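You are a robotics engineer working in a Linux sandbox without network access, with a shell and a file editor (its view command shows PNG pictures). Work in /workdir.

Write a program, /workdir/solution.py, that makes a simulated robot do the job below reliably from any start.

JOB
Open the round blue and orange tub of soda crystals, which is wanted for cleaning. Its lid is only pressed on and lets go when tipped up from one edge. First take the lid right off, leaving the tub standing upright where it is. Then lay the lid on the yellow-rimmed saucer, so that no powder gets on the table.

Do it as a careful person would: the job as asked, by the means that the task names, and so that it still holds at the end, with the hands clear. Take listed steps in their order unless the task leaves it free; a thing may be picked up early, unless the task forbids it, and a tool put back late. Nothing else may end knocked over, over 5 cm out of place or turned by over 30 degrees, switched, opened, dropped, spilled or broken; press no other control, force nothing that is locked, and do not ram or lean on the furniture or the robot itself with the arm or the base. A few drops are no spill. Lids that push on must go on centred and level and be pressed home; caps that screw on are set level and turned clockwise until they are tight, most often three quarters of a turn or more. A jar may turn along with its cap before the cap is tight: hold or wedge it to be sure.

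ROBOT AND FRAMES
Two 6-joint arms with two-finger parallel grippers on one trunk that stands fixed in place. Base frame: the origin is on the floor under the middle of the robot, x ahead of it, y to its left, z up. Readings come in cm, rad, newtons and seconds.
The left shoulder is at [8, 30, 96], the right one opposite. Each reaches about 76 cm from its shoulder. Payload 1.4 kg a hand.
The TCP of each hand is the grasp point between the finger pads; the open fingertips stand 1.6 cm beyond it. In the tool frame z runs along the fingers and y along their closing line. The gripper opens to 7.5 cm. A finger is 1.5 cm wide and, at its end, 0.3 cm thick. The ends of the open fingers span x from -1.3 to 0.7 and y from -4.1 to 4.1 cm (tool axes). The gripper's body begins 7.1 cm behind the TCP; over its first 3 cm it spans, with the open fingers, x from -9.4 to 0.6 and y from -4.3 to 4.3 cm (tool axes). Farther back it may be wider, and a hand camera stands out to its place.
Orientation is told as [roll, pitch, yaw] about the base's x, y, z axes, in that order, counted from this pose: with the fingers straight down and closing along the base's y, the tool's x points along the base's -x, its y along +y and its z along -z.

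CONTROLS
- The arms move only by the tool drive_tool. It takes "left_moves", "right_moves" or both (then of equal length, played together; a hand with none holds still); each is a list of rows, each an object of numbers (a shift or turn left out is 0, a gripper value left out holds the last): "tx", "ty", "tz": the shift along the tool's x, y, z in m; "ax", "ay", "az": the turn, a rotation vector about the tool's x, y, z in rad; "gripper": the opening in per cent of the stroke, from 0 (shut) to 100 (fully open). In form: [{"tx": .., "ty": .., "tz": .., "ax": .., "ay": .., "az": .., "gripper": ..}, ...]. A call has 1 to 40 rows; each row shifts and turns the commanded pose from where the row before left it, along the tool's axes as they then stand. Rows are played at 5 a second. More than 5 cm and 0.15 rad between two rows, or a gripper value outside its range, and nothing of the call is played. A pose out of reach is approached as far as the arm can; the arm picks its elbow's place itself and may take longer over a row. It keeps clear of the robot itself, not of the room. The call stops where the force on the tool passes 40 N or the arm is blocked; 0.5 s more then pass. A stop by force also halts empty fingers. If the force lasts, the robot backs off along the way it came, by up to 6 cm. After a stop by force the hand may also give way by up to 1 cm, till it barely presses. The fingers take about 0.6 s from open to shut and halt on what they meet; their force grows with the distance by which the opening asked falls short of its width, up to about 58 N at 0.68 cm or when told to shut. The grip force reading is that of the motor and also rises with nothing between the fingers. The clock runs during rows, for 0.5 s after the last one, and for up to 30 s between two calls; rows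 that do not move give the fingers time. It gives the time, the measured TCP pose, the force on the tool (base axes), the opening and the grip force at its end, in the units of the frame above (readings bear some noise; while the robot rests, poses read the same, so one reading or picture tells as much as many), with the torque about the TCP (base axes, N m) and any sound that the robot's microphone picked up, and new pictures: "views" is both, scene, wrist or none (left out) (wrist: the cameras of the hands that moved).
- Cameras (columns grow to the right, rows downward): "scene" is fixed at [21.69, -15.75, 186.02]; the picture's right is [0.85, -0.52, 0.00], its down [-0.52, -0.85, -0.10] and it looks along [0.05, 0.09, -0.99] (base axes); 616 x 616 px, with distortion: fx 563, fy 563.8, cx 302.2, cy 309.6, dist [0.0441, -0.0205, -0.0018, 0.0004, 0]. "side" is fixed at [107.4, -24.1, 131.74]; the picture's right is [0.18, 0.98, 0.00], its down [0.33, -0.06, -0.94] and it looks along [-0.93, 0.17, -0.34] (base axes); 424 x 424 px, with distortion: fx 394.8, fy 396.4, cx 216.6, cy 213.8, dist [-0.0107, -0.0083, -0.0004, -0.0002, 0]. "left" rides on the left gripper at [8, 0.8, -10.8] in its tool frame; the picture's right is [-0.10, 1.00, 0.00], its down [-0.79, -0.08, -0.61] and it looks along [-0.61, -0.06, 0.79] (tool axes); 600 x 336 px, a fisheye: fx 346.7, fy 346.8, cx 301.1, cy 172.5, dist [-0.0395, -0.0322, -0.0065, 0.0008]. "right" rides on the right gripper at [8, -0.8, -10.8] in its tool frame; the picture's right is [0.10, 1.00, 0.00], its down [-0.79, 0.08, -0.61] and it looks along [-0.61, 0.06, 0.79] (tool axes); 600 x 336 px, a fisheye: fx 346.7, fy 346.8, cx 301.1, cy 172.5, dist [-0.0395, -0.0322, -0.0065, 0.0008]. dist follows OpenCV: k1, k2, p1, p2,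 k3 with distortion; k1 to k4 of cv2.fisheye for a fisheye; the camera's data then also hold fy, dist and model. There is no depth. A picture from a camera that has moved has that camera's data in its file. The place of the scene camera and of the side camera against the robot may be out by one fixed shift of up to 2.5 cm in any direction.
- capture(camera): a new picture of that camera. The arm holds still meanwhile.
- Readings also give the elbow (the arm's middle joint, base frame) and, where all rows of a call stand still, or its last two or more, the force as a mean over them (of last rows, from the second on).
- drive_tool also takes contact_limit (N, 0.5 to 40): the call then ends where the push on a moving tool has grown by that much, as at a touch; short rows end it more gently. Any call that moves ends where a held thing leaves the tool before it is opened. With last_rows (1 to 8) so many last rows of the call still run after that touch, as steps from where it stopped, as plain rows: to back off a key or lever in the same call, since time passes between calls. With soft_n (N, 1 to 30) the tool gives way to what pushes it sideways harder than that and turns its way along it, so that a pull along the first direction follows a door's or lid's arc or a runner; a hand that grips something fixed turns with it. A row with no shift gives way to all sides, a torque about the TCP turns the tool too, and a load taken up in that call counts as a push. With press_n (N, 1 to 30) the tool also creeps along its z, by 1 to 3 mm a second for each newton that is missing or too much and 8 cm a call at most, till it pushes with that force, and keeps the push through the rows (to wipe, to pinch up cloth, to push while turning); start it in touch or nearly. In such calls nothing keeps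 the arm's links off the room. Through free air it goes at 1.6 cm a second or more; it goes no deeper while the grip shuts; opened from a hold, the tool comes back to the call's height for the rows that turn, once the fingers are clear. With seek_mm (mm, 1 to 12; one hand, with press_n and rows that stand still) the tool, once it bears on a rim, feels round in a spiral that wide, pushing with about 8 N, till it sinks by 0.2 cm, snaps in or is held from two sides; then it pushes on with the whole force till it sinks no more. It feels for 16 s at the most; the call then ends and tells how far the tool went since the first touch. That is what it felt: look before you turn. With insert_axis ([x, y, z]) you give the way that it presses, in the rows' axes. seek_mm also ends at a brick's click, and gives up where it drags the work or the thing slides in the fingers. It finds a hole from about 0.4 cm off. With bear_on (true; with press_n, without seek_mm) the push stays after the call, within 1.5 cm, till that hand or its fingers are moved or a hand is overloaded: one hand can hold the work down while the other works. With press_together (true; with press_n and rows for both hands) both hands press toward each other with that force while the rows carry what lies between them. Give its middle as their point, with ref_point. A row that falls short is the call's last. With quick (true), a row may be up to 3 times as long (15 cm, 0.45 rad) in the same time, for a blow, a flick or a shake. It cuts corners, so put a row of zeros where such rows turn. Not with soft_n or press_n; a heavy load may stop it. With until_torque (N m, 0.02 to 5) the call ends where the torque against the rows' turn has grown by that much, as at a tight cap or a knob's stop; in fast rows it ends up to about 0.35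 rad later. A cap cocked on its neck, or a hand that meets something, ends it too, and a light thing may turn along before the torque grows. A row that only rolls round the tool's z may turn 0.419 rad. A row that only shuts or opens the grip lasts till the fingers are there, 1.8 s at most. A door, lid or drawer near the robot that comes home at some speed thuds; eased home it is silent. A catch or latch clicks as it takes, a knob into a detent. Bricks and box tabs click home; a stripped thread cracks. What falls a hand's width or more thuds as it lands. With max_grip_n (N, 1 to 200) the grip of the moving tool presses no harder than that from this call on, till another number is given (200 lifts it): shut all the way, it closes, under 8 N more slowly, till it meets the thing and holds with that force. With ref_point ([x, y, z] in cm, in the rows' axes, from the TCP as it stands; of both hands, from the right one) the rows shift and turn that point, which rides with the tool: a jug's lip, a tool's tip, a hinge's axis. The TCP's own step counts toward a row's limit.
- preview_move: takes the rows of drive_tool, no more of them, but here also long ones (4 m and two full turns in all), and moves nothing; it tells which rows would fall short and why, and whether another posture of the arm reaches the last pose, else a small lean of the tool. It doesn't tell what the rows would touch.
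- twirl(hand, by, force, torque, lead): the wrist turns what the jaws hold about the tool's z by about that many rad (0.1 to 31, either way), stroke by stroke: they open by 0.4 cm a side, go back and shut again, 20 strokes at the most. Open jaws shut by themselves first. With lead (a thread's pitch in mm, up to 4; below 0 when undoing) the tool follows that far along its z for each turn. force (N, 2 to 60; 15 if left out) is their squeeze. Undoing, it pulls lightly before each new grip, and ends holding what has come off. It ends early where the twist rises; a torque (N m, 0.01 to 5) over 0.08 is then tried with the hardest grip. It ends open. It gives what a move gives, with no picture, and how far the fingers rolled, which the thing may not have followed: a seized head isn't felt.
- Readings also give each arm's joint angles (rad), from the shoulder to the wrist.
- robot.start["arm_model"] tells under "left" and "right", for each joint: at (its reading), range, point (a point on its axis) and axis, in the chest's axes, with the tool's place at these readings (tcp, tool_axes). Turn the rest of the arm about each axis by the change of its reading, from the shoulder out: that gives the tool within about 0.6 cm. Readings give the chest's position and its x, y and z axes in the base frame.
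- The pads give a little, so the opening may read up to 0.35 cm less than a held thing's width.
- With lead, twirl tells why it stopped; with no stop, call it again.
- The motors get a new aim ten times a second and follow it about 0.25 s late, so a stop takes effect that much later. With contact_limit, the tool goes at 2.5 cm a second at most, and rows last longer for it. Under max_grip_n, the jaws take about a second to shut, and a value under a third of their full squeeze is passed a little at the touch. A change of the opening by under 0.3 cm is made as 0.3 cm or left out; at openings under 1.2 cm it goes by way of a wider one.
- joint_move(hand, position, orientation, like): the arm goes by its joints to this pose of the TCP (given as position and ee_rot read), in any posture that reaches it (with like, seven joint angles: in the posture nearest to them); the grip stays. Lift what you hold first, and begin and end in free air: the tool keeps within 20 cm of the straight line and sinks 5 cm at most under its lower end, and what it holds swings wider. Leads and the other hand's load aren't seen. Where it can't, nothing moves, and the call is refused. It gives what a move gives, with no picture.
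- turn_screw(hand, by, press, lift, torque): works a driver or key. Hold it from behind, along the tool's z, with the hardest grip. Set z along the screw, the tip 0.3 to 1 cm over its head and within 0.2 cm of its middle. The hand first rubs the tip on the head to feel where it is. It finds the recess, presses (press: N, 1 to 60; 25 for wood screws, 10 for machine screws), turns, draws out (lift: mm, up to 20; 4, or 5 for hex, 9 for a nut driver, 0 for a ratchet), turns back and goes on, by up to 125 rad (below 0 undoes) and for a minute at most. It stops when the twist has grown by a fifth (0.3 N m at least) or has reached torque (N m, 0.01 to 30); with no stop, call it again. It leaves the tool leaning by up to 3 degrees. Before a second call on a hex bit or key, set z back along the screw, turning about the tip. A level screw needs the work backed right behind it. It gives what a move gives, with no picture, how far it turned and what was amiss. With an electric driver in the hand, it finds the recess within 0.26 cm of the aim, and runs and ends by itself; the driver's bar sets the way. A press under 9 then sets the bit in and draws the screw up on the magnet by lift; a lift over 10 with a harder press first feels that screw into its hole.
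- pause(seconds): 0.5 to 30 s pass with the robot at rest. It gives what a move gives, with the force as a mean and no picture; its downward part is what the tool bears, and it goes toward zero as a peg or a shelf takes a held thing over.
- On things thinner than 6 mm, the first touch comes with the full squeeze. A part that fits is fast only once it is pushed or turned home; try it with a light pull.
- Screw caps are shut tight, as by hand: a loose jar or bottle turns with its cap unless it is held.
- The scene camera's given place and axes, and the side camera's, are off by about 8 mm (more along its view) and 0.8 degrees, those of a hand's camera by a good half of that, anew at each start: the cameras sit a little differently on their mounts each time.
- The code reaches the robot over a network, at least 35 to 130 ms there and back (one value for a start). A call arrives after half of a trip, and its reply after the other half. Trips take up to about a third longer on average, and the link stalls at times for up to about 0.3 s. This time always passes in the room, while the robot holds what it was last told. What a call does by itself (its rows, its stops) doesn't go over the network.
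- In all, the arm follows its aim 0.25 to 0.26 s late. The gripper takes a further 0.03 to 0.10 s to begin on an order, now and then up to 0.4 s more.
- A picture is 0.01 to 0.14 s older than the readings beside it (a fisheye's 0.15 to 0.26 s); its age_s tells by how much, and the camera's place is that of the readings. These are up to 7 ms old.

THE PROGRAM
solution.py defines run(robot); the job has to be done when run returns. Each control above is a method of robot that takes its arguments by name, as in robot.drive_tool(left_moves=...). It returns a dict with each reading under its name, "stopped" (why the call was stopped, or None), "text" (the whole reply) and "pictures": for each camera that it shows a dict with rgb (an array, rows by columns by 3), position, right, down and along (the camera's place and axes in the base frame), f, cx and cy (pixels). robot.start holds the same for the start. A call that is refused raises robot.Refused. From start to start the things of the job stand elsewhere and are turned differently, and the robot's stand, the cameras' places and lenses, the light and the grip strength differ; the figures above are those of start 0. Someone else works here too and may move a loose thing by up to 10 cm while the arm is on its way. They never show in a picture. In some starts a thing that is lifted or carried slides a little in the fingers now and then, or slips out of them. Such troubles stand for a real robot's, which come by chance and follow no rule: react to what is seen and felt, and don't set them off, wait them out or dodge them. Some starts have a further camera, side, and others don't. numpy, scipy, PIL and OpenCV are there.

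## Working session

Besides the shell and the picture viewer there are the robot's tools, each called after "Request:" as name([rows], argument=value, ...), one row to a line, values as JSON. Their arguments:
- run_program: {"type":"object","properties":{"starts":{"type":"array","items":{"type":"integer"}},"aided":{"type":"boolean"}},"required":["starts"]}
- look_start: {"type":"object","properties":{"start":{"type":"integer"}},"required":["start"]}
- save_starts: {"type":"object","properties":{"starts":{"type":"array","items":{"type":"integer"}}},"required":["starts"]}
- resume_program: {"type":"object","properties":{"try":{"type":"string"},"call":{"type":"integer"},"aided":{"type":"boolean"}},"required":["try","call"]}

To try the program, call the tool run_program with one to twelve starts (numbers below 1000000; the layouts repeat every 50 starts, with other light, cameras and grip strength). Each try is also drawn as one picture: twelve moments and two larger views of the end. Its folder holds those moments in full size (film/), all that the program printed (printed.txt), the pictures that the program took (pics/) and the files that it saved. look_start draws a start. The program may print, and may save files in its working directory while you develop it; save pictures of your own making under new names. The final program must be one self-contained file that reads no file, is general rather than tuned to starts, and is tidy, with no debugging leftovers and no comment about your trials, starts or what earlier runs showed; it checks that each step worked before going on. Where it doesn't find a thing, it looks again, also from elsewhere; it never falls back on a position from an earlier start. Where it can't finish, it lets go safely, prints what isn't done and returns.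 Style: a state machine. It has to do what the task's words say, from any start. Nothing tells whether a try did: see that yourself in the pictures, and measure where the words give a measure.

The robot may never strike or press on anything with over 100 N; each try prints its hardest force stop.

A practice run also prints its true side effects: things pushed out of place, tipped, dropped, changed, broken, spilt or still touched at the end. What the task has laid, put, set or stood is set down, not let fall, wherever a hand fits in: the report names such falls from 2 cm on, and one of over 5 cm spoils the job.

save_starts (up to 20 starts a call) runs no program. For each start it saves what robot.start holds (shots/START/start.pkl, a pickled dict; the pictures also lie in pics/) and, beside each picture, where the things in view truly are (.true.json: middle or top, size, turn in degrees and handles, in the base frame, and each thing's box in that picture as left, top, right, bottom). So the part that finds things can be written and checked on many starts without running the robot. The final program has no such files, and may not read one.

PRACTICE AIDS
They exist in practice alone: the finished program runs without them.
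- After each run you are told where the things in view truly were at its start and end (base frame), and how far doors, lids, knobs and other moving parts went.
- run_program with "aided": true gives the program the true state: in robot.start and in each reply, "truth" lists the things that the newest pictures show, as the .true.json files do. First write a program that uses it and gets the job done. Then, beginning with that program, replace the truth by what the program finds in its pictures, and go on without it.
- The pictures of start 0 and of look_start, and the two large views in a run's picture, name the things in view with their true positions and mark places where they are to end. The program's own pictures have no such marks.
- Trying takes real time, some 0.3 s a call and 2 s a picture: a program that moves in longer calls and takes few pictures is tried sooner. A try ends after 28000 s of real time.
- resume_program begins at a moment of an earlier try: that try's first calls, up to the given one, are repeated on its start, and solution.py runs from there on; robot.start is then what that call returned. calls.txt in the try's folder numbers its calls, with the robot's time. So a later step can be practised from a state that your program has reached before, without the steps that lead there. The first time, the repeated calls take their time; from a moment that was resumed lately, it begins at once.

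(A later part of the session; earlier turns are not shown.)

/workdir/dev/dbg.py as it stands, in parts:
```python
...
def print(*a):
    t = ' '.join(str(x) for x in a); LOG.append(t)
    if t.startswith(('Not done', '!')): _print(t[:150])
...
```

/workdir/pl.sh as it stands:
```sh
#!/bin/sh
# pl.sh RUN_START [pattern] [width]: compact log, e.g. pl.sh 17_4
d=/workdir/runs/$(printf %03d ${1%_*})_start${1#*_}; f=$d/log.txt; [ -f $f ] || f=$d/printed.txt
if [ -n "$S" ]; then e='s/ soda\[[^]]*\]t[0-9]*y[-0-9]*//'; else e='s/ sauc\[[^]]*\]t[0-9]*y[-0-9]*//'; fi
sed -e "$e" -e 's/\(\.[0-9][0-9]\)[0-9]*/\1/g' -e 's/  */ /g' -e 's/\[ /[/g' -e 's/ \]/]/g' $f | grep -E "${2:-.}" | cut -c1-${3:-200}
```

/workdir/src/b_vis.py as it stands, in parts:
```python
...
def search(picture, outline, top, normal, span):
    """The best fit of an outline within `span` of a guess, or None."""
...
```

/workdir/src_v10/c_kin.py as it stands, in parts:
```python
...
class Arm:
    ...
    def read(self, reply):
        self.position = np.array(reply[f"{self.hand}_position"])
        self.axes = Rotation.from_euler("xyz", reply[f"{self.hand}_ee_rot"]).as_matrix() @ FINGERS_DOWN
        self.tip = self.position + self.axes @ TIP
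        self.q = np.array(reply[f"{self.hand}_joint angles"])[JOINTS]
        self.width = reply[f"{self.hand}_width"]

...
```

Request:
run_program(starts=[278,283,304,310,322,356,364,375,409,419,430], aided=true)

```text
start 278: the program ran to its end; ended at 185 s after 108 calls; force stops 0; side effects: none; picture: runs/052_start278/film.png
truly, at the start (base frame, cm): soda crystals tub middle [43.9, -15.5, 94.0], turned -158.0 degrees; lid middle [43.9, -15.5, 99.2], turned -158.0 degrees; saucer middle [38.9, 5.6, 89.5], turned 161.0 degrees; monitor power button middle [40.8, -81.6, 103.6], slid to -0.0 (shut 0.0, open 0.2); round stool seat middle [9.0, -56.0, 64.3], turned to -0.0 degrees (shut -1350.0, open 4050.0); ramekin middle [65.0, -47.2, 90.9], turned -90.0 degrees
truly, at the end (base frame, cm): soda crystals tub middle [44.5, -15.2, 94.0], turned -157.0 degrees; lid middle [38.2, 5.1, 90.8], turned -158.0 degrees; saucer middle [39.1, 6.1, 89.5], turned 163.0 degrees; monitor power button middle [40.8, -81.6, 103.6], slid to -0.0 (shut 0.0, open 0.2); ramekin middle [65.0, -47.2, 90.9], turned -90.0 degrees
truly, parts that move: monitor power button slides from 0 (shut) to 2 (open) mm: -0 at the start, -0 to -0 on the way, -0 at the end; round stool seat turns from -1350 (shut) to 4050 (open) degrees: -0 at the start, -0 to -0 on the way, -0 at the end
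! carry: the saucer is not where it was
! carry: the saucer is not where it was
! var5 Q12+ lid off 1.3 z90.8 t6 n108

start 283: the program ran to its end; ended at 254 s after 145 calls; force stops 0; side effects: none; picture: runs/052_start283/film.png
truly, at the start (base frame, cm): soda crystals tub middle [40.3, -11.7, 94.0], turned 162.0 degrees; lid middle [40.3, -11.7, 99.2], turned 162.0 degrees; saucer middle [38.7, 10.9, 89.5], turned 66.0 degrees; ramekin middle [52.1, -42.0, 90.9], turned -90.0 degrees; monitor power button middle [40.8, -81.6, 103.6], slid to -0.0 (shut 0.0, open 0.2); round stool seat middle [9.0, -56.0, 64.3], turned to -0.0 degrees (shut -1350.0, open 4050.0)
truly, at the end (base frame, cm): soda crystals tub middle [41.5, -11.7, 94.0], turned 162.0 degrees; lid middle [40.2, 9.6, 90.8], turned 158.0 degrees; saucer middle [38.9, 10.3, 89.5], turned 64.0 degrees; ramekin middle [52.1, -42.0, 90.9], turned -90.0 degrees
truly, parts that move: monitor power button slides from 0 (shut) to 2 (open) mm: -0 at the start, -0 to -0 on the way, -0 at the end; round stool seat turns from -1350 (shut) to 4050 (open) degrees: -0 at the start, -0 to -0 on the way, -0 at the end
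! carry: the saucer is not where it was
! carry: the saucer is not where it was
! pinch: the tub and its lid are not where they were
! var5 Q12+ lid off 1.5 z90.8 t8 n145

start 304: the program ran to its end; ended at 340 s after 193 calls; force stops 0; side effects: none; picture: runs/052_start304/film.png
truly, at the start (base frame, cm): soda crystals tub middle [36.4, -20.1, 94.0], turned 156.0 degrees; lid middle [36.4, -20.1, 99.2], turned 156.0 degrees; saucer middle [44.0, -3.9, 89.5], turned -93.0 degrees; ramekin middle [53.8, -42.0, 90.9], turned -90.0 degrees; monitor power button middle [40.8, -81.6, 103.6], slid to -0.0 (shut 0.0, open 0.2); round stool seat middle [9.0, -56.0, 64.3], turned to -0.0 degrees (shut -1350.0, open 4050.0)
truly, at the end (base frame, cm): soda crystals tub middle [36.9, -20.7, 94.0], turned 159.0 degrees; lid middle [45.2, -3.4, 90.7], turned 113.0 degrees; saucer middle [44.1, -3.9, 89.5], turned -94.0 degrees; ramekin middle [53.8, -42.0, 90.9], turned -90.0 degrees; monitor power button middle [40.8, -81.6, 103.6], slid to -0.0 (shut 0.0, open 0.2)
truly, parts that move: monitor power button slides from 0 (shut) to 2 (open) mm: -0 at the start, -0 to -0 on the way, -0 at the end; round stool seat turns from -1350 (shut) to 4050 (open) degrees: -0 at the start, -0 to -0 on the way, -0 at the end
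! pinch: the tub and its lid are not where they were
! draw: injected slip
! pinch: the tub and its lid are not where they were
! pinch: the tub and its lid are not where they were
! pinch: the tub and its lid are not where they were
! pinch: the tub and its lid are not where they were
! var6 Q12+ lid off 1.2 z90.7 t6 n193

start 310: the program ran to its end; ended at 163 s after 104 calls; force stops 0; side effects: none; picture: runs/052_start310/film.png
truly, at the start (base frame, cm): soda crystals tub middle [61.1, -14.2, 94.0], turned -15.0 degrees; lid middle [61.1, -14.2, 99.2], turned -15.0 degrees; saucer middle [43.6, 3.0, 89.5], turned -17.0 degrees; monitor power button middle [40.8, -86.6, 103.6], slid to -0.0 (shut 0.0, open 0.2); ramekin middle [65.0, -43.9, 90.9], turned -90.0 degrees; round stool seat middle [9.0, -61.0, 64.3], turned to -0.0 degrees (shut -1350.0, open 4050.0)
truly, at the end (base frame, cm): soda crystals tub middle [62.3, -15.2, 94.0], turned -17.0 degrees; lid middle [42.5, 2.9, 90.8], turned 46.0 degrees; saucer middle [43.8, 3.1, 89.5], turned -12.0 degrees; ramekin middle [65.0, -43.9, 90.9], turned -90.0 degrees
truly, parts that move: monitor power button slides from 0 (shut) to 2 (open) mm: -0 at the start, -0 to -0 on the way, -0 at the end; round stool seat turns from -1350 (shut) to 4050 (open) degrees: -0 at the start, -0 to -0 on the way, -0 at the end
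! draw: injected slip
! var6 Q12+ lid off 1.3 z90.8 t5 n104

start 322: the program ran to its end; ended at 177 s after 112 calls; force stops 0; side effects: none; picture: runs/052_start322/film.png
truly, at the start (base frame, cm): soda crystals tub middle [45.8, -10.9, 94.0], turned 82.0 degrees; lid middle [45.8, -10.9, 99.2], turned 82.0 degrees; saucer middle [54.1, 17.3, 89.5], turned -142.0 degrees; round stool seat middle [14.0, -56.0, 64.3], turned to -0.0 degrees (shut -1350.0, open 4050.0); ramekin middle [70.0, -31.2, 90.9], turned -90.0 degrees
truly, at the end (base frame, cm): soda crystals tub middle [46.6, -11.0, 94.0], turned 80.0 degrees; lid middle [55.3, 18.1, 90.8], turned 65.0 degrees; saucer middle [54.1, 17.3, 89.5], turned -142.0 degrees; ramekin middle [70.0, -31.2, 90.9], turned -90.0 degrees
truly, parts that move: round stool seat turns from -1350 (shut) to 4050 (open) degrees: -0 at the start, -0 to -0 on the way, -0 at the end
! draw: injected slip
! var6 Q12+ lid off 1.4 z90.8 t8 n112

start 356: the program ran to its end; ended at 160 s after 96 calls; force stops 0; side effects: none; picture: runs/052_start356/film.png
truly, at the start (base frame, cm): soda crystals tub middle [67.5, 12.7, 94.0], turned 80.0 degrees; lid middle [67.5, 12.7, 99.2], turned 80.0 degrees; saucer middle [67.7, -16.4, 89.5], turned 178.0 degrees; patterned cushion middle [45.0, 51.8, 81.5]; backed stool seat middle [51.6, 45.3, 68.7], turned to -0.0 degrees (shut -1350.0, open 4050.0)
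truly, at the end (base frame, cm): soda crystals tub middle [69.0, 13.7, 94.0], turned 78.0 degrees; lid middle [69.4, -16.3, 90.7], turned 67.0 degrees; saucer middle [68.4, -16.3, 89.5], turned 179.0 degrees; patterned cushion middle [45.0, 51.8, 81.5]
truly, parts that move: backed stool seat turns from -1350 (shut) to 4050 (open) degrees: -0 at the start, -0 to -0 on the way, -0 at the end
! draw: injected slip
! var7 Q12+ lid off 1.0 z90.7 t6 n96

start 364: the program ran to its end; ended at 216 s after 118 calls; force stops 0; side effects: none; picture: runs/052_start364/film.png
truly, at the start (base frame, cm): soda crystals tub middle [59.7, -5.0, 94.0], turned -139.0 degrees; lid middle [59.7, -5.0, 99.2], turned -139.0 degrees; saucer middle [43.5, 20.6, 89.5], turned -14.0 degrees; monitor power button middle [40.8, -81.6, 103.6], slid to -0.0 (shut 0.0, open 0.2); round stool seat middle [9.0, -56.0, 64.3], turned to -0.0 degrees (shut -1350.0, open 4050.0); ramekin middle [65.0, -36.8, 90.9], turned -90.0 degrees
truly, at the end (base frame, cm): soda crystals tub middle [60.1, -5.2, 94.0], turned -141.0 degrees; lid middle [42.7, 20.7, 90.7], turned -16.0 degrees; saucer middle [43.9, 21.1, 89.5], turned -13.0 degrees; ramekin middle [65.0, -36.8, 90.9], turned -90.0 degrees
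truly, parts that move: monitor power button slides from 0 (shut) to 2 (open) mm: -0 at the start, -0 to -0 on the way, -0 at the end; round stool seat turns from -1350 (shut) to 4050 (open) degrees: -0 at the start, -0 to -0 on the way, -0 at the end
! draw: stopped in row 5 (right hand): the held thing left the tool;
! pinch: the lid's rim does not stand out toward the hand
! var7 Q12+ lid off 1.3 z90.7 t6 n118

start 375: the program ran to its end; ended at 236 s after 117 calls; force stops 0; side effects: none; picture: runs/052_start375/film.png
truly, at the start (base frame, cm): soda crystals tub middle [59.9, -7.1, 94.0], turned -91.0 degrees; lid middle [59.9, -7.1, 99.2], turned -91.0 degrees; saucer middle [62.6, 14.6, 89.5], turned -48.0 degrees; round stool seat middle [9.0, -61.0, 64.3], turned to -0.0 degrees (shut -1350.0, open 4050.0); ramekin middle [65.0, -35.0, 90.9], turned -90.0 degrees
truly, at the end (base frame, cm): soda crystals tub middle [60.6, -7.6, 94.0], turned -95.0 degrees; lid middle [62.0, 15.3, 90.7], turned -95.0 degrees; saucer middle [62.7, 14.4, 89.5], turned -49.0 degrees; ramekin middle [65.0, -35.0, 90.9], turned -90.0 degrees; monitor power button middle [40.8, -86.6, 103.6], slid to -0.0 (shut 0.0, open 0.2)
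truly, parts that move: round stool seat turns from -1350 (shut) to 4050 (open) degrees: -0 at the start, -0 to -0 on the way, -0 at the end; monitor power button slides from 0 (shut) to 2 (open) mm: -0 at the start, -0 to -0 on the way, -0 at the end
! draw: injected slip
! pinch: the tub and its lid are not where they were
! sight_lid: the lid is not on the tub
! var7 Q12+ lid off 1.1 z90.7 t6 n117

start 409: the program ran to its end; ended at 123 s after 85 calls; force stops 0; side effects: none; picture: runs/052_start409/film.png
truly, at the start (base frame, cm): soda crystals tub middle [53.3, -12.0, 94.0], turned 154.0 degrees; lid middle [53.3, -12.0, 99.2], turned 154.0 degrees; saucer middle [41.7, 7.6, 89.5], turned -49.0 degrees; monitor power button middle [40.8, -81.6, 103.6], slid to -0.0 (shut 0.0, open 0.2); ramekin middle [65.0, -45.7, 90.9], turned -90.0 degrees; round stool seat middle [9.0, -56.0, 64.3], turned to -0.0 degrees (shut -1350.0, open 4050.0)
truly, at the end (base frame, cm): soda crystals tub middle [53.8, -11.9, 94.0], turned 155.0 degrees; lid middle [41.1, 6.8, 90.7], turned -180.0 degrees; saucer middle [41.8, 7.9, 89.5], turned -48.0 degrees; monitor power button middle [40.8, -81.6, 103.6], slid to -0.0 (shut 0.0, open 0.2); ramekin middle [65.0, -45.7, 90.9], turned -90.0 degrees
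truly, parts that move: monitor power button slides from 0 (shut) to 2 (open) mm: -0 at the start, -0 to -0 on the way, -0 at the end; round stool seat turns from -1350 (shut) to 4050 (open) degrees: -0 at the start, -0 to -0 on the way, -0 at the end
! lift: injected slip
! var8 Q12+ lid off 1.3 z90.7 t6 n85

start 419: the program ran to its end; ended at 130 s after 85 calls; force stops 0; side effects: none; picture: runs/052_start419/film.png
truly, at the start (base frame, cm): soda crystals tub middle [60.0, -8.4, 94.0], turned 76.0 degrees; lid middle [60.0, -8.4, 99.2], turned 76.0 degrees; saucer middle [63.5, 20.3, 89.5], turned -73.0 degrees; monitor power button middle [40.8, -81.6, 103.6], slid to -0.0 (shut 0.0, open 0.2); round stool seat middle [9.0, -56.0, 64.3], turned to -0.0 degrees (shut -1350.0, open 4050.0)
truly, at the end (base frame, cm): soda crystals tub middle [60.4, -9.0, 94.0], turned 73.0 degrees; lid middle [61.7, 22.7, 90.8], turned 106.0 degrees; saucer middle [62.4, 21.5, 89.5], turned -68.0 degrees; ramekin middle [65.0, -31.2, 90.9], turned -90.0 degrees
truly, parts that move: monitor power button slides from 0 (shut) to 2 (open) mm: -0 at the start, -0 to -0 on the way, -0 at the end; round stool seat turns from -1350 (shut) to 4050 (open) degrees: -0 at the start, -0 to -0 on the way, -0 at the end
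! lift: injected slip
! var8 Q12+ lid off 1.4 z90.8 t7 n85

start 430: the program ran to its end; ended at 134 s after 90 calls; force stops 0; side effects: none; picture: runs/052_start430/film.png
truly, at the start (base frame, cm): soda crystals tub middle [38.3, -19.8, 94.0], turned -169.0 degrees; lid middle [38.3, -19.8, 99.2], turned -169.0 degrees; saucer middle [46.1, 6.4, 89.5], turned 75.0 degrees; ramekin middle [53.7, -42.0, 90.9], turned -90.0 degrees; monitor power button middle [40.8, -81.6, 103.6], slid to -0.0 (shut 0.0, open 0.2); round stool seat middle [9.0, -56.0, 64.3], turned to -0.0 degrees (shut -1350.0, open 4050.0)
truly, at the end (base frame, cm): soda crystals tub middle [38.6, -20.4, 94.0], turned -170.0 degrees; lid middle [44.8, 9.9, 90.7], turned -149.0 degrees; saucer middle [45.0, 9.3, 89.5], turned 65.0 degrees; ramekin middle [53.7, -42.0, 90.9], turned -90.0 degrees; monitor power button middle [40.8, -81.6, 103.6], slid to -0.0 (shut 0.0, open 0.2)
truly, parts that move: monitor power button slides from 0 (shut) to 2 (open) mm: -0 at the start, -0 to -0 on the way, -0 at the end; round stool seat turns from -1350 (shut) to 4050 (open) degrees: -0 at the start, -0 to -0 on the way, -0 at the end
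! lift: injected slip
! var8 Q12+ lid off 0.6 z90.7 t3 n90
```

```bash
cd /workdir; S=1 ./pl.sh 52_430 . 190 | sed -n '/^carry/,$p' | grep -v "fit " | head -40; echo; ./pl.sh 52_364 . 190 | sed -n '/^free/,/^survey/p' | grep -v "fit " | head -20
```

```text
carry
 #68 t107 | l [41.23 8.12 106.27] e[0.09 -0.11 -0.44] w0.89 F[5 0 -1] m0.23 lid[42.3,3.9,105.4]t12y-147 sauc[46.1,6.4,89.5]t0y75
 #69 t108 | l [41.2 8.26 102.28] e[0.11 -0.08 0.22] w0.89 F[0 0 2] m0.23 lid[42.3,4.0,101.5]t12y-147 sauc[46.1,6.4,89.5]t0y75
 #70 cap left lid[42.3,4.0,101.5]t12y-147 sauc[46.1,6.4,89.5]t0y75
 locate [46.66 6.72 89.66]
 #71 t110 | l [46.01 8.63 98.52] e[-0.1 -0.07 0.06] w0.89 F[-2 0 2] m0.21 lid[47.1,4.3,97.8]t11y-147 sauc[46.1,6.4,89.5]t0y75
 #72 cap left lid[47.1,4.3,97.8]t11y-147 sauc[46.1,6.4,89.5]t0y75
 locate [46.69 6.78 89.79]
 #73 t112 | l [45.99 8.59 95.59] e[0.06 -0.08 0.3] w0.89 F[0 0 2] m0.21 lid[47.1,4.4,94.8]t11y-147 sauc[46.1,6.4,89.5]t0y75
line_up
 #74 t113 | l [46.24 8.58 94.23] e[0.12 0.11 -0.28] w0.89 F[2 0 -4] m0.26 lid[47.6,4.8,92.5]t22y-148 sauc[46.1,6.5,89.5]t0y74
 #75 cap scene lid[47.6,4.8,92.5]t22y-147 sauc[46.1,6.5,89.5]t0y74
 marks [48.12 3.68 93.43] 0.5
 marks [46.52 6.08 89.23] 0.4
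 stray [1.6 -2.4 0.] true [1.5 -1.7 3.]
 #76 t115 | l [44.56 10.58 93.82] e[0.3 -0.15 -0.38] w0.89 F[3 -1 -1] m0.23 lid[45.9,6.5,92.4]t20y-147 sauc[45.1,8.3,89.5]t0y71
 #77 cap scene lid[45.9,6.5,92.4]t20y-147 sauc[45.1,8.3,89.5]t0y71
 marks [46.32 5.28 93.43] 0.39
 marks [45.72 7.88 89.23] 0.41
 stray [0.6 -2.6 0.] true [0.8 -1.8 2.9]
 #78 t117 | l [44.21 12.81 94.01] e[0.07 -0.07 -0.61] w0.89 F[0 -1 0] m0.19 lid[45.6,8.6,92.7]t18y-147 sauc[44.8,9.1,89.5]t0y72
 #79 cap scene lid[45.6,8.6,92.7]t18y-147 sauc[44.8,9.1,89.5]t0y72
 marks [45.92 7.88 93.43] 0.33
 marks [45.32 8.48 89.23] 0.48
 stray [0.6 -0.6 0.] true [0.8 -0.5 3.2]
lay
 #80 t120 | l [44.06 12.6 92.86] e[0.29 0.05 0.99] w0.89 F[0 0 3] m0.17 lid[45.5,8.4,92.1]t12y-148 sauc[45.0,9.0,89.5]t0y68
release
 #81 t121 | l [44.03 12.59 92.34] e[0.27 0.04 0.48] w3.48 F[-1 -1 1] m0.17 lid[45.4,8.7,91.2]t4y-147 sauc[45.1,9.0,89.5]t0y67
 #82 t123 | l [44.04 12.65 91.6] e[-0.12 0.1 -0.45] w3.48 F[-1 -1 -1] m0.48 lid[45.0,9.0,91.0]t4y-150 sauc[45.1,8.9,89.5]t0y64
 #83 t126 | l [42.7 16.76 92.11] e[0.24 0.02 -0.37] w3.48 F[2 0 -1] m0.45 lid[44.8,9.9,90.7]t3y-149 sauc[45.0,9.3,89.5]t0y65
check
 #84 t129 | l [33.99 29.95 106.54] e[0.2 0.01 -0.47] w3.48 F[3 1 0] m0.20 | r [28.37 -46.27 106.86] e[-0.04 0.13 -0.16] w7.49 F[0 0 1] m0.18 lid[44.8,9.9,90.7]t3y-149 sauc[45.0,9.3,89.5]t0y6
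 #87 cap scene lid[44.8,9.9,90.7]t3y-149 sauc[45.0,9.3,89.5]t0y65
 marks [39.17 -21.5 98.43] 0.08
 marks [45.32 9.68 89.83] 0.67
 marks [45.52 8.88 89.23] 0.54
 stray [-0.2 0.8 0.] true [-0.2 0.6 1.2]
finish
 #88 t133 | l [33.92 29.9 106.66] e[0.13 -0.04 -0.35] w3.48 F[0 0 -1] m0.19 | r [28.38 -46.28 106.86] e[-0.04 0.12 -0.16] w7.49 F[0 0 -1] m0.18 lid[44.8,9.9,90.7]t3y-149 sauc[45.0,9.3,89.5]t

free
 #46 cap right soda[60.1,-5.0,94.0]t0y-141 lid[60.1,-5.0,99.6]t4y-141
 #47 t76 | r [54.51 -4.64 100.16] e[-0.07 -0.01 -0.98] w0.87 F[1 0 -2] m0.40 soda[60.1,-5.0,94.0]t0y-141 lid[60.1,-5.1,100.6]t3y-141
 #48 cap right soda[60.1,-5.0,94.0]t0y-141 lid[60.1,-5.1,100.6]t3y-141
 lid_gap 1.19
draw
 #49 STOP stopped in row 5 (right hand): the held thing left the tool; the commanded pose is now the measured one []
 #49 t78 | r [54.67 -4.55 102.61] e[0.01 0.02 -0.] w0.00 F[0 0 0] m0.40 soda[60.1,-5.0,94.0]t0y-141 lid[64.1,-5.1,99.4]t9y-130
! draw: stopped in row 5 (right hand): the held thing left the tool;
recover
 #50 t79 | r [54.67 -4.53 102.61] e[0.01 0.04 -0.] w3.01 F[0 0 0] m0.40 soda[60.1,-5.0,94.0]t0y-141 lid[64.1,-5.1,99.4]t9y-130
 #51 t82 | r [54.71 -4.43 100.84] e[0.11 0.12 2.34] w2.98 F[0 1 4] m0.40 soda[60.1,-5.0,94.0]t0y-141 lid[64.1,-5.1,99.4]t9y-130
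 #52 t83 | r [54.68 -4.52 100.77] e[0.18 0.33 3.35] w2.94 F[-1 -1 5] m0.40 soda[60.1,-5.0,94.0]t0y-141 lid[64.1,-5.1,99.4]t9y-130
 #53 t84 | r [54.72 -4.45 100.78] e[0.13 0.19 3.32] w2.94 F[-1 -1 5] m0.40 soda[60.1,-5.0,94.0]t0y-141 lid[64.1,-5.1,99.4]t9y-130
 #54 t85 | r [54.69 -4.5 100.76] e[0.2 0.27 3.28] w2.94 F[-2 -1 5] m0.40 soda[60.1,-5.0,94.0]t0y-141 lid[64.1,-5.1,99.4]t9y-130
 #55 t88 | r [48.96 -4.12 98.89] e[0.24 0.11 -0.35] w3.01 F[3 3 -1] m0.31 soda[60.1,-5.0,94.0]t0y-141 lid[64.0,-5.1,99.4]t9y-130
survey
free
 #86 cap left soda[60.1,-5.0,94.0]t0y-140 lid[63.8,-5.2,99.8]t0y-135
 #87 t167 | l [63.78 -0.05 100.59] e[0.02 0.05 -1.51] w0.87 F[1 -1 -3] m0.01 soda[60.1,-5.0,94.0]t0y-140 lid[63.7,-5.3,100.2]t2y-135
```

```bash
cd /workdir && ./pl.sh 52_304 . 150 | grep -B9 "^! pinch" | grep -E "fit|cap|pinch" | sed 's/soda\[\([^]]*\)\]t[0-9]*y[-0-9]*/T\1/' | head -50; ./pl.sh 52_283 . 150 | grep -B9 "^! pinch" | grep -E "fit|cap|pinch"; grep -c "^! pinch" runs/04[5-9]*/log.txt | grep -v ":0"
```

```text
pinch
 #44 cap left T36.5,-20.1,94.0 lid[36.6,-20.1,99.3]t0y155
 fit tub [39.74 -24.03 100.75] d[2.07 -1.93 -0.27] n[4.66 -5.22] 90 0.45
 fit tub [35.33 -19.33 101.83] d[-0.91 1.16 0.59] n[1.07 -1.39] 51 0.42
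 fit tub [40.09 -24.38 100.72] d[1.12 -1.3 0.1] n[4.62 -4.99] 94 0.46
 fit tub [38.58 -16.44 101.53] d[-0.11 2.71 0.48] n[3.21 -5.05] 47 0.34
! pinch: the tub and its lid are not where they were
 #88 cap right T36.7,-20.6,94.0 lid[37.3,-22.2,99.6]t7y153
 fit tub [38.02 -21.68 100.77] d[0.27 0.33 -0.32] n[2.81 -0.46] 84 0.58
 fit tub [38.02 -21.69 100.78] d[-0.06 0.26 -0.04] n[2.82 -0.54] 85 0.59
 fit tub [38.04 -21.65 100.76] d[2.27 1.13 -0.28] n[2.88 -0.23] 85 0.59
 fit tub [39.99 -21.52 100.63] d[-0.14 1.58 0.07] n[3.54 0.25] 67 0.39
! pinch: the tub and its lid are not where they were
pinch
 #107 cap left T36.7,-20.6,94.0 lid[37.1,-22.1,100.9]t23y154
 fit tub [36.78 -27.25 100.53] d[1.02 -0.52 -0.34] n[-6.37 -10.51] 24 0.18
 fit tub [38.53 -25.69 100.97] d[-0.01 -0.16 -0.3] n[-10.58 -10.3] 53 0.31
 fit tub [38.64 -26.23 100.52] d[0.02 1.47 0.78] n[-8.43 -9.24] 40 0.25
 fit tub [37.69 -29.41 102.11] d[0.53 -1.02 -0.42] n[-6.01 -19.87] 35 0.24
! pinch: the tub and its lid are not where they were
pinch
 #119 cap left T36.8,-20.6,94.0 lid[37.2,-22.7,99.6]t7y150
 fit tub [36.92 -23.83 102.24] d[-2.39 1.11 0.8] n[-0.07 -6.15] 54 0.42
 fit tub [38.81 -24.42 101.24] d[-0.04 1.02 0.4] n[4.75 -2.23] 52 0.30
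 fit tub [40.15 -26.71 99.42] d[-0.51 -0.99 -0.52] n[5.32 -13.89] 56 0.33
 fit tub [37.98 -24.41 100.4] d[0.6 -0.87 -0.82] n[7.49 -10.39] 42 0.42
! pinch: the tub and its lid are not where they were
pinch
 #131 cap left T36.8,-20.6,94.0 lid[37.2,-22.7,99.6]t7y150
 fit tub [39.61 -27.4 100.22] d[1.63 -1.81 -0.96] n[2.21 -8.89] 77 0.45
 fit tub [39.55 -27.79 99.87] d[0.35 -1.01 -0.5] n[-0.44 -7.95] 63 0.47
 fit tub [38.4 -25.61 100.35] d[0.47 -0.96 -0.52] n[-0.1 -7.42] 43 0.44
 fit tub [36.67 -21.73 100.4] d[-0.61 1.65 1.42] n[-1.1 1.26] 74 0.65
! pinch: the tub and its lid are not where they were
pinch
 #91 cap right soda[41.0,-11.2,94.0]t0y161 lid[38.6,-14.0,99.4]t9y163
 fit tub [42.28 -13.75 100.09] d[0.31 1.12 0.79] n[7.19 -5.95] 115 0.39
 fit tub [42.8 -13.23 99.87] d[-0.84 0.34 0.78] n[8.82 -0.63] 79 0.44
 fit tub [42.81 -13.03 99.72] d[1.46 -0.15 0.2] n[7.79 1.45] 125 0.42
 fit tub [41.61 -14.46 100.41] d[1.49 -0.15 -0.15] n[14.27 -2.63] 81 0.47
! pinch: the tub and its lid are not where they were
runs/048_start71/log.txt:2
```

```bash
cd /workdir && grep -l "left the tool" runs/*/log.txt runs/*/printed.txt 2>/dev/null | tr '\n' ' '; echo; ls -d runs/03[6-9]* runs/04* runs/05* | wc -l; cat > dev/t73.py <<'EOF'
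import re,glob,sys,numpy as np
np.set_printoptions(precision=1,suppress=True,linewidth=200)
ST='survey sight_tub clamp pry unclamp sight_lid pinch free draw regrip lift carry line_up lay release check finish recover bring_back put_back ease'.split()
for d in sorted(sum((glob.glob('runs/'+a) for a in sys.argv[1:]),[])):
    try: L=open(d+'/log.txt').read().split('\n')
    except Exception: continue
    st=None; last=None; mv={}; tilt={}
    for l in L:
        if l in ST: st=l; continue
        m=re.search(r'sauc\[([^\]]*)\]',l)
        if m:
            p=np.array(eval(m[1]))
            if last is not None: mv[st]=mv.get(st,0)+np.hypot(*(p-last)[:2])
            last=p
        m=re.search(r'lid\[([^\]]*)\]t(\d+)',l)
        if m and ' cap ' not in l: tilt.setdefault(st,[]).append(int(m[2]))
    if last is None: continue
    print(d[5:].replace('_start','_').ljust(8),' '.join(f"{k[:4]}{mv.get(k,0):.1f}" for k in('line_up','lay','release')),*[f"{k}{tilt.get(k)}" for k in('free','draw','lift','carry','line_up')])
EOF
python3 dev/t73.py '046*' '048*' '049*' '051*' '052*' | cut -c1-170
```

```text
runs/026_start6/log.txt runs/035_start11/log.txt runs/035_start8/log.txt runs/052_start364/log.txt runs/005_start7/printed.txt runs/026_start6/printed.txt runs/035_start11/printed.txt runs/035_start8/printed.txt runs/052_start364/printed.txt 
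180
046_1    line0.0 lay0.0 rele0.0 free[2] draw[2, 2, 2, 8] lift[6] carry[10, 11, 3, 4] line_up[17, 18]
046_100  line0.0 lay0.0 rele0.4 free[2] draw[2, 3, 2, 8] lift[6] carry[5, 5, 3, 3] line_up[17, 17]
046_104  line0.0 lay0.0 rele0.2 free[2] draw[1, 2, 2, 8] lift[5] carry[2, 2, 2, 2] line_up[15, 15]
046_108  line0.0 lay0.1 rele0.8 free[3] draw[3, 3, 3, 8] lift[5] carry[4, 5, 3, 3, 2] line_up[16]
046_121  line0.0 lay0.0 rele0.3 free[2, 3] draw[3, 2, 2, 6] lift[5] carry[2, 1, 3, 3] line_up[17, 17]
046_124  line0.0 lay0.1 rele0.2 free[2, 2] draw[1, 2, 2, 8] lift[6] carry[2, 2, 3, 4] line_up[17, 17]
046_2    line0.0 lay0.5 rele0.3 free[2, 2] draw[2, 2, 2, 8] lift[13] carry[11, 11, 9, 9] line_up[23]
046_21   line0.0 lay0.0 rele0.4 free[1, 2] draw[2, 1, 2, 6] lift[6] carry[4, 4, 3, 3] line_up[17]
046_3    line0.0 lay0.1 rele0.5 free[0, 1] draw[1, 1, 1, 7] lift[7] carry[5, 4, 4, 4, 4] line_up[18, 18]
046_52   line0.0 lay0.0 rele0.3 free[2, 2] draw[2, 2, 2, 8] lift[7] carry[6, 5, 5, 4] line_up[18, 18, 18, 18]
046_53   line0.0 lay0.0 rele0.0 freeNone drawNone liftNone carryNone line_upNone
046_6    line0.0 lay0.2 rele0.1 free[3, 3] draw[3, 3, 3, 8] lift[6] carry[4, 3, 3, 3] line_up[17]
048_102  line0.0 lay0.0 rele0.4 free[2, 2] draw[1, 2, 2, 8] lift[6] carry[5, 4, 4, 3, 4, 4] line_up[17]
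048_103  line0.0 lay0.0 rele0.2 free[3, 5] draw[4, 4, 4, 8] lift[5] carry[1, 1, 3, 3] line_up[17, 17]
048_2    line0.0 lay0.1 rele0.5 free[2] draw[2, 2, 2, 8] lift[6] carry[5, 5, 4, 4] line_up[17]
048_21   line0.0 lay0.1 rele0.5 free[1, 2] draw[2, 1, 2, 8] lift[6] carry[4, 4, 3, 3] line_up[17]
048_3    line0.0 lay0.1 rele0.6 free[1, 0] draw[1, 1, 0, 7] lift[7] carry[5, 4, 4, 4] line_up[18]
048_52   line0.0 lay0.1 rele0.4 free[2, 8] draw[9, 9, 4, 1, 8] lift[6] carry[6, 5, 4, 4] line_up[18]
048_53   line0.0 lay0.1 rele0.7 free[3, 3] draw[15, 15, 10, 1, 8] lift[6] carry[5, 4, 3, 4, 3] line_up[17]
048_71   line0.0 lay0.3 rele0.7 free[1, 2, 3, 1, 3, 3] draw[3, 3, 2, 5] lift[8] carry[7, 6, 4, 4] line_up[17, 17]
049_102  line0.0 lay0.1 rele0.3 free[2, 4] draw[5, 5, 3, 1, 8] lift[7] carry[5, 5, 4, 3, 4] line_up[17]
049_152  line0.0 lay0.1 rele0.4 free[2, 2] draw[2, 2, 2, 8] lift[6] carry[5, 5, 3, 3] line_up[17]
049_153  line0.0 lay0.0 rele0.6 free[1, 1] draw[1, 1, 0, 7] lift[5] carry[4, 3, 2, 3] line_up[16]
049_2    line0.0 lay0.1 rele0.8 free[2, 3] draw[2, 2, 3, 6] lift[6] carry[2, 2, 3, 4] line_up[19, 19]
049_219  line0.0 lay0.0 rele0.1 free[2, 3] draw[2, 2, 2, 8] lift[5] carry[5, 5, 3, 3] line_up[17, 17]
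049_220  line0.0 lay0.0 rele0.6 free[2, 2] draw[2, 2, 2, 8] lift[6] carry[7, 6, 3, 3, 3] line_up[17, 17]
049_222  line0.0 lay0.0 rele0.3 free[1] draw[1, 1, 1, 8] lift[5] carry[4, 4, 2, 3] line_up[16]
049_223  line0.0 lay0.1 rele0.5 free[3, 4] draw[3, 4, 3, 8] lift[5] carry[4, 5, 3, 3] line_up[17, 17]
049_225  line0.0 lay0.0 rele0.0 free[2, 3] draw[2, 3, 3, 8] lift[4] carry[1, 1, 2, 2] line_up[15, 15]
049_226  line0.0 lay0.0 rele0.2 free[3] draw[3, 3, 3, 8] lift[5] carry[1, 1, 2, 3] line_up[17]
049_52   line0.0 lay0.1 rele0.6 free[1, 2, 3, 4, 0, 1, 2] draw[1, 1, 2, 8] lift[6] carry[4, 4, 4, 4, 3] line_up[17]
049_71   line0.0 lay0.1 rele0.3 free[3, 3] draw[3, 3, 3, 8] lift[6] carry[3, 3, 3, 3] line_up[17]
051_105  line0.0 lay0.0 rele0.3 free[0] draw[0, 1, 0, 8] lift[5] carry[2, 3, 4, 3] line_up[17, 17, 17]
051_117  line0.0 lay0.1 rele0.5 free[2, 2] draw[2, 2, 1, 8] lift[7] carry[7, 7, 3, 4] line_up[18]
051_131  line0.0 lay0.0 rele0.2 free[3, 3] draw[3, 3, 3, 8] lift[6] carry[4, 4, 3, 4] line_up[18, 18]
051_132  line0.0 lay0.1 rele0.8 free[1, 2] draw[1, 1, 2, 8] lift[6] carry[4, 3, 4, 3, 3] line_up[17, 17]
051_255  line0.0 lay0.0 rele0.1 free[2, 3] draw[2, 2, 3, 8] lift[7, 5] carry[7, 7, 8, 7, 6, 6, 3, 3] line_up[17, 17]
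051_262  line0.0 lay0.1 rele0.4 free[0] draw[0, 0, 1, 8] lift[6, 7] carry[5, 5, 5, 5, 6, 6, 4, 4, 4] line_up[17]
051_270  line0.0 lay0.3 rele0.5 free[1, 1] draw[1, 1, 1, 8] lift[5, 6] carry[6, 5, 5, 6, 5, 5, 3, 3] line_up[16, 16]
051_278  line0.0 lay0.0 rele0.0 free[1, 2, 1, 2, 2, 1] draw[1, 1, 0, 8] lift[5] carry[3, 2, 3, 2] line_upNone
051_279  line0.0 lay0.1 rele0.1 free[2, 1] draw[1, 1, 1, 8] lift[7, 5] carry[7, 6, 8, 7, 5, 4, 3, 3] line_up[17, 16]
051_283  line0.0 lay0.1 rele0.3 free[0, 3, 3] draw[1, 0, 0, 8, 3, 3, 3, 6] lift[6, 7] carry[5, 4, 5, 5, 4, 5, 4, 13, 13, 13, 13] line_up[17, 17]
052_278  line0.0 lay0.1 rele0.5 free[2] draw[2, 2, 2, 8] lift[5, 4] carry[3, 3, 3, 3, 2, 2, 3, 3] line_up[16]
052_283  line0.0 lay0.0 rele0.3 free[2, 3, 2] draw[2, 2, 1, 8, 2, 4, 4, 4] lift[6, 7] carry[4, 5, 5, 5, 4, 5, 3, 13, 13, 13, 13] line_up[18, 18]
052_304  line0.0 lay0.0 rele0.1 free[0, 2, 3] draw[1, 8, 8, 7, 3, 3, 3, 3, 3, 3, 2] lift[5] carry[7, 6, 4, 4, 4, 4, 7, 7, 7, 8] line_up[17]
052_310  line0.0 lay0.0 rele0.2 free[1, 1, 4, 3] draw[1, 9, 7, 11, 4, 4, 4, 3] lift[8] carry[4, 3, 3, 3] line_up[16]
052_322  line0.0 lay0.0 rele0.0 free[1, 0, 2] draw[0, 11, 12, 6, 1, 1, 2, 6] lift[6] carry[5, 6, 3, 3] line_up[17, 17, 17]
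052_356  line0.0 lay0.1 rele0.6 free[2, 3] draw[3, 3, 12, 13, 12] lift[5] carry[5, 4, 4, 4] line_up[18, 17]
052_364  line0.0 lay0.4 rele0.2 free[3, 2, 1] draw[9, 2, 1, 2, 5] lift[11] carry[10, 10, 8, 8] line_up[21, 21]
052_375  line0.0 lay0.0 rele0.2 free[5, 6] draw[5, 5, 14, 14, 22] lift[5] carry[1, 2, 2, 2, 3] line_up[17]
052_409  line0.0 lay0.2 rele0.1 free[2] draw[1, 1, 2, 8] lift[5, 11, 10, 15] carry[12, 12, 5, 6] line_up[15, 15]
052_419  line1.7 lay0.3 rele0.1 free[2] draw[2, 2, 2, 8] lift[5, 8, 7, 11] carry[11, 10, 8, 10] line_up[23, 19, 18, 18]
052_430  line3.0 lay0.2 rele0.6 free[5, 5] draw[5, 4, 4, 8] lift[5, 10, 9, 14] carry[12, 12, 11, 11] line_up[22, 20, 18]
```

```bash
cd /workdir && ./pl.sh 52_364 . 190 | sed -n '/^pinch/,/^free/p' | head -16; ./pl.sh 52_304 . 170 | sed -n '/^sight_lid/,/^! pinch/p' | head -36 | sed 's/soda\[\([^]]*\)\]t[0-9]*y[-0-9]*/T\1/'; cat show.py | head -30
```

```text
pinch
 #42 cap right soda[59.9,-5.0,94.0]t0y-140 lid[59.9,-5.0,99.3]t0y-141
 fit tub [59.87 -5.54 99.59] d[-0.3 0.21 0.07] n[-0.91 -2.37] 132 0.80
 fit tub [59.87 -5.54 99.59] d[-0.5 -0.15 0.38] n[-0.9 -2.36] 133 0.81
 locate [59.88 -5.52 99.49]
 #43 t70 | r [53.53 -4.65 99.17] e[-0.25 -0.02 0.28] w3.04 F[-3 -3 2] m0.38 soda[59.9,-5.0,94.0]t0y-140 lid[59.9,-5.0,99.3]t0y-141
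 #44 t71 | r [54.56 -4.73 99.03] e[-0.33 0.03 0.37] w3.04 F[-3 -1 1] m0.40 soda[59.9,-5.0,94.0]t0y-140 lid[59.9,-5.0,99.3]t0y-141
 #45 t73 | r [54.62 -4.65 99.] e[-0.27 0.11 0.34] w0.87 F[-4 -2 -1] m0.40 soda[60.1,-5.0,94.0]t0y-141 lid[60.1,-5.0,99.6]t4y-141
free
pinch
! pinch: the lid's rim does not stand out toward the hand
recover
 #69 t127 | l [63.8 2.44 99.38] e[0.07 0.26 0.48] w2.98 F[-5 1 1] m-0.02 soda[60.1,-5.0,94.0]t0y-141 lid[64.0,-5.1,99.4]t9y-130
 #70 t129 | l [63.82 5.18 99.21] e[0.04 -0.21 -1.03] w2.98 F[4 -1 -2] m-0.07 soda[60.1,-5.0,94.0]t0y-141 lid[64.0,-5.1,99.4]t9y-130
survey
 #71 t136 | l [33.91 29.76 107.01] e[0.13 -0.09 -0.02] w2.98 F[1 0 0] m0.19 | r [28.52 -46.44 106.8] e[0.11 -0.02 -0.21] w2.98 F[0 1 0] m0.19 soda[60.1,-5.0,94.0]t0y-141 lid[64.0,-5.1,99.4]t
sight_lid
 PLAN [37.02 -18.9 99.88] [44.16 -2.24 90.68] left in -90 hd -90 dip 2 s-1.00 off[-0.77 -2.07 0.94]
 #39 t64 | l [34.43 -10.36 111.12] e[0.18 0.12 0.79] w7.49 F[3 0 0] m0.37 T36.5,-20.1,94.0 lid[36.6,-20.1,99.3]t0y155
 #40 cap left T36.5,-20.1,94.0 lid[36.6,-20.1,99.3]t0y155
 fit lid [36.97 -21.35 100.71] d[0.11 0.44 0.04] n[-0.61 1.38] 269 1.00
 fit body [37. -21.5 100.47] d[0.03 -0.15 -0.24] n[-0.5 1.17] 55 0.69
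 fit body [37.2 -21.8 100.95] d[0.23 -0.14 0.54] n[3.6 -5.05] 68 0.69
 seating [-0.36 0.73 -0.13] [-4.21 6.43 0.32]
 fit tub [36.93 -21.27 100.74] d[0.53 -0.72 0.18] n[3.63 -5.25] 332 0.90
 locate [37.55 -22.17 101.96]
 PLAN [37.02 -18.9 99.88] [44.16 -2.24 90.68] left in -82 hd -82 dip 2 s-1.00 off[0.53 -3.26 2.07]
 #41 t67 | l [34.2 -12.04 110.85] e[0.02 -0.02 -0.59] w2.95 F[-2 2 -4] m0.51 T36.5,-20.1,94.0 lid[36.6,-20.1,99.3]t0y155
 #42 cap left T36.5,-20.1,94.0 lid[36.6,-20.1,99.3]t0y155
 fit lid [37.04 -21.19 100.75] d[3.17 -3.39 -2.6] n[-0.72 1.31] 268 1.00
 fit body [37.03 -21.22 100.44] d[-0.01 -0.03 -0.31] n[-0.96 2.25] 48 0.61
 fit body [39.9 -25.47 99.99] d[-0.42 -0.4 -0.46] n[-4.68 -5.18] 37 0.46
 seating none
 fit tub [37.02 -21.17 100.76] d[0.25 -0.17 -0.29] n[3.58 -5.18] 307 0.88
 locate [37.62 -22.03 101.82]
 #43 t71 | l [36.55 -14.01 100.68] e[-0.07 0.04 0.47] w2.95 F[2 0 2] m0.52 T36.5,-20.1,94.0 lid[36.6,-20.1,99.3]t0y155
pinch
 #44 cap left T36.5,-20.1,94.0 lid[36.6,-20.1,99.3]t0y155
 fit tub [39.74 -24.03 100.75] d[2.07 -1.93 -0.27] n[4.66 -5.22] 90 0.45
 fit tub [35.33 -19.33 101.83] d[-0.91 1.16 0.59] n[1.07 -1.39] 51 0.42
 fit tub [40.09 -24.38 100.72] d[1.12 -1.3 0.1] n[4.62 -4.99] 94 0.46
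 fit tub [38.58 -16.44 101.53] d[-0.11 2.71 0.48] n[3.21 -5.05] 47 0.34
 locate None
! pinch: the tub and its lid are not where they were
sight_lid
 PLAN [37.02 -18.9 99.88] [44.16 -2.24 90.68] left in -68 hd -68 dip 2 s-1.00 off[0.6 -3.13 1.94]
 #51 t86 | l [30.77 -11.07 113.58] e[0.18 0.23 0.36] w7.49 F[0 1 0] m0.52 T36.5,-20.1,94.0 lid[36.6,-20.1,99.3]t0y155
 #52 cap left T36.5,-20.1,94.0 lid[36.6,-20.1,99.3]t0y155
 fit lid [37.06 -21.09 101.] d[4.72 -3.15 -3.14] n[-0.35 1.77] 260 1.00
 fit body [37.07 -21.21 100.77] d[0.01 -0.12 -0.23] n[-0.79 1.69] 56 0.70
 fit body [40.69 -24.53 99.66] d[-0.26 -0.17 -1.04] n[-10.52 -1.51] 38 0.47
 seating none
exec(open('/workdir/dev/dv.py').read())
# show.py RUN [call numbers]: overlays of the fits
F=load_fits(sys.argv[1]); want=[int(a) for a in sys.argv[2:]]; ims={}
sc=1.0 if len({f['n'] for f in F if not want or f['n'] in want})>4 else 1.5
for f in F:
    if want and f['n'] not in want: continue
    p=unpack(f['pic']); o=Seating(*f['seat']).outline if f.get('seat') else Seating().outline if f['outline']=='tub_outline' else globals()[f['outline']]; first=f['n'] not in ims
    ims[f['n']]=im=draw(p,o,*f['fit'][:2],scale=sc,col=(0,255,0) if first else (255,0,255),im=ims.get(f['n']))
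    cv2.putText(im,f"#{f['n']} {f['fit'][2]} {f['fit'][3]:.2f}",(5,15 if first else 32),0,0.5,(0,255,255),1)
grid(list(ims.values()),3 if sc==1 else 2)
```

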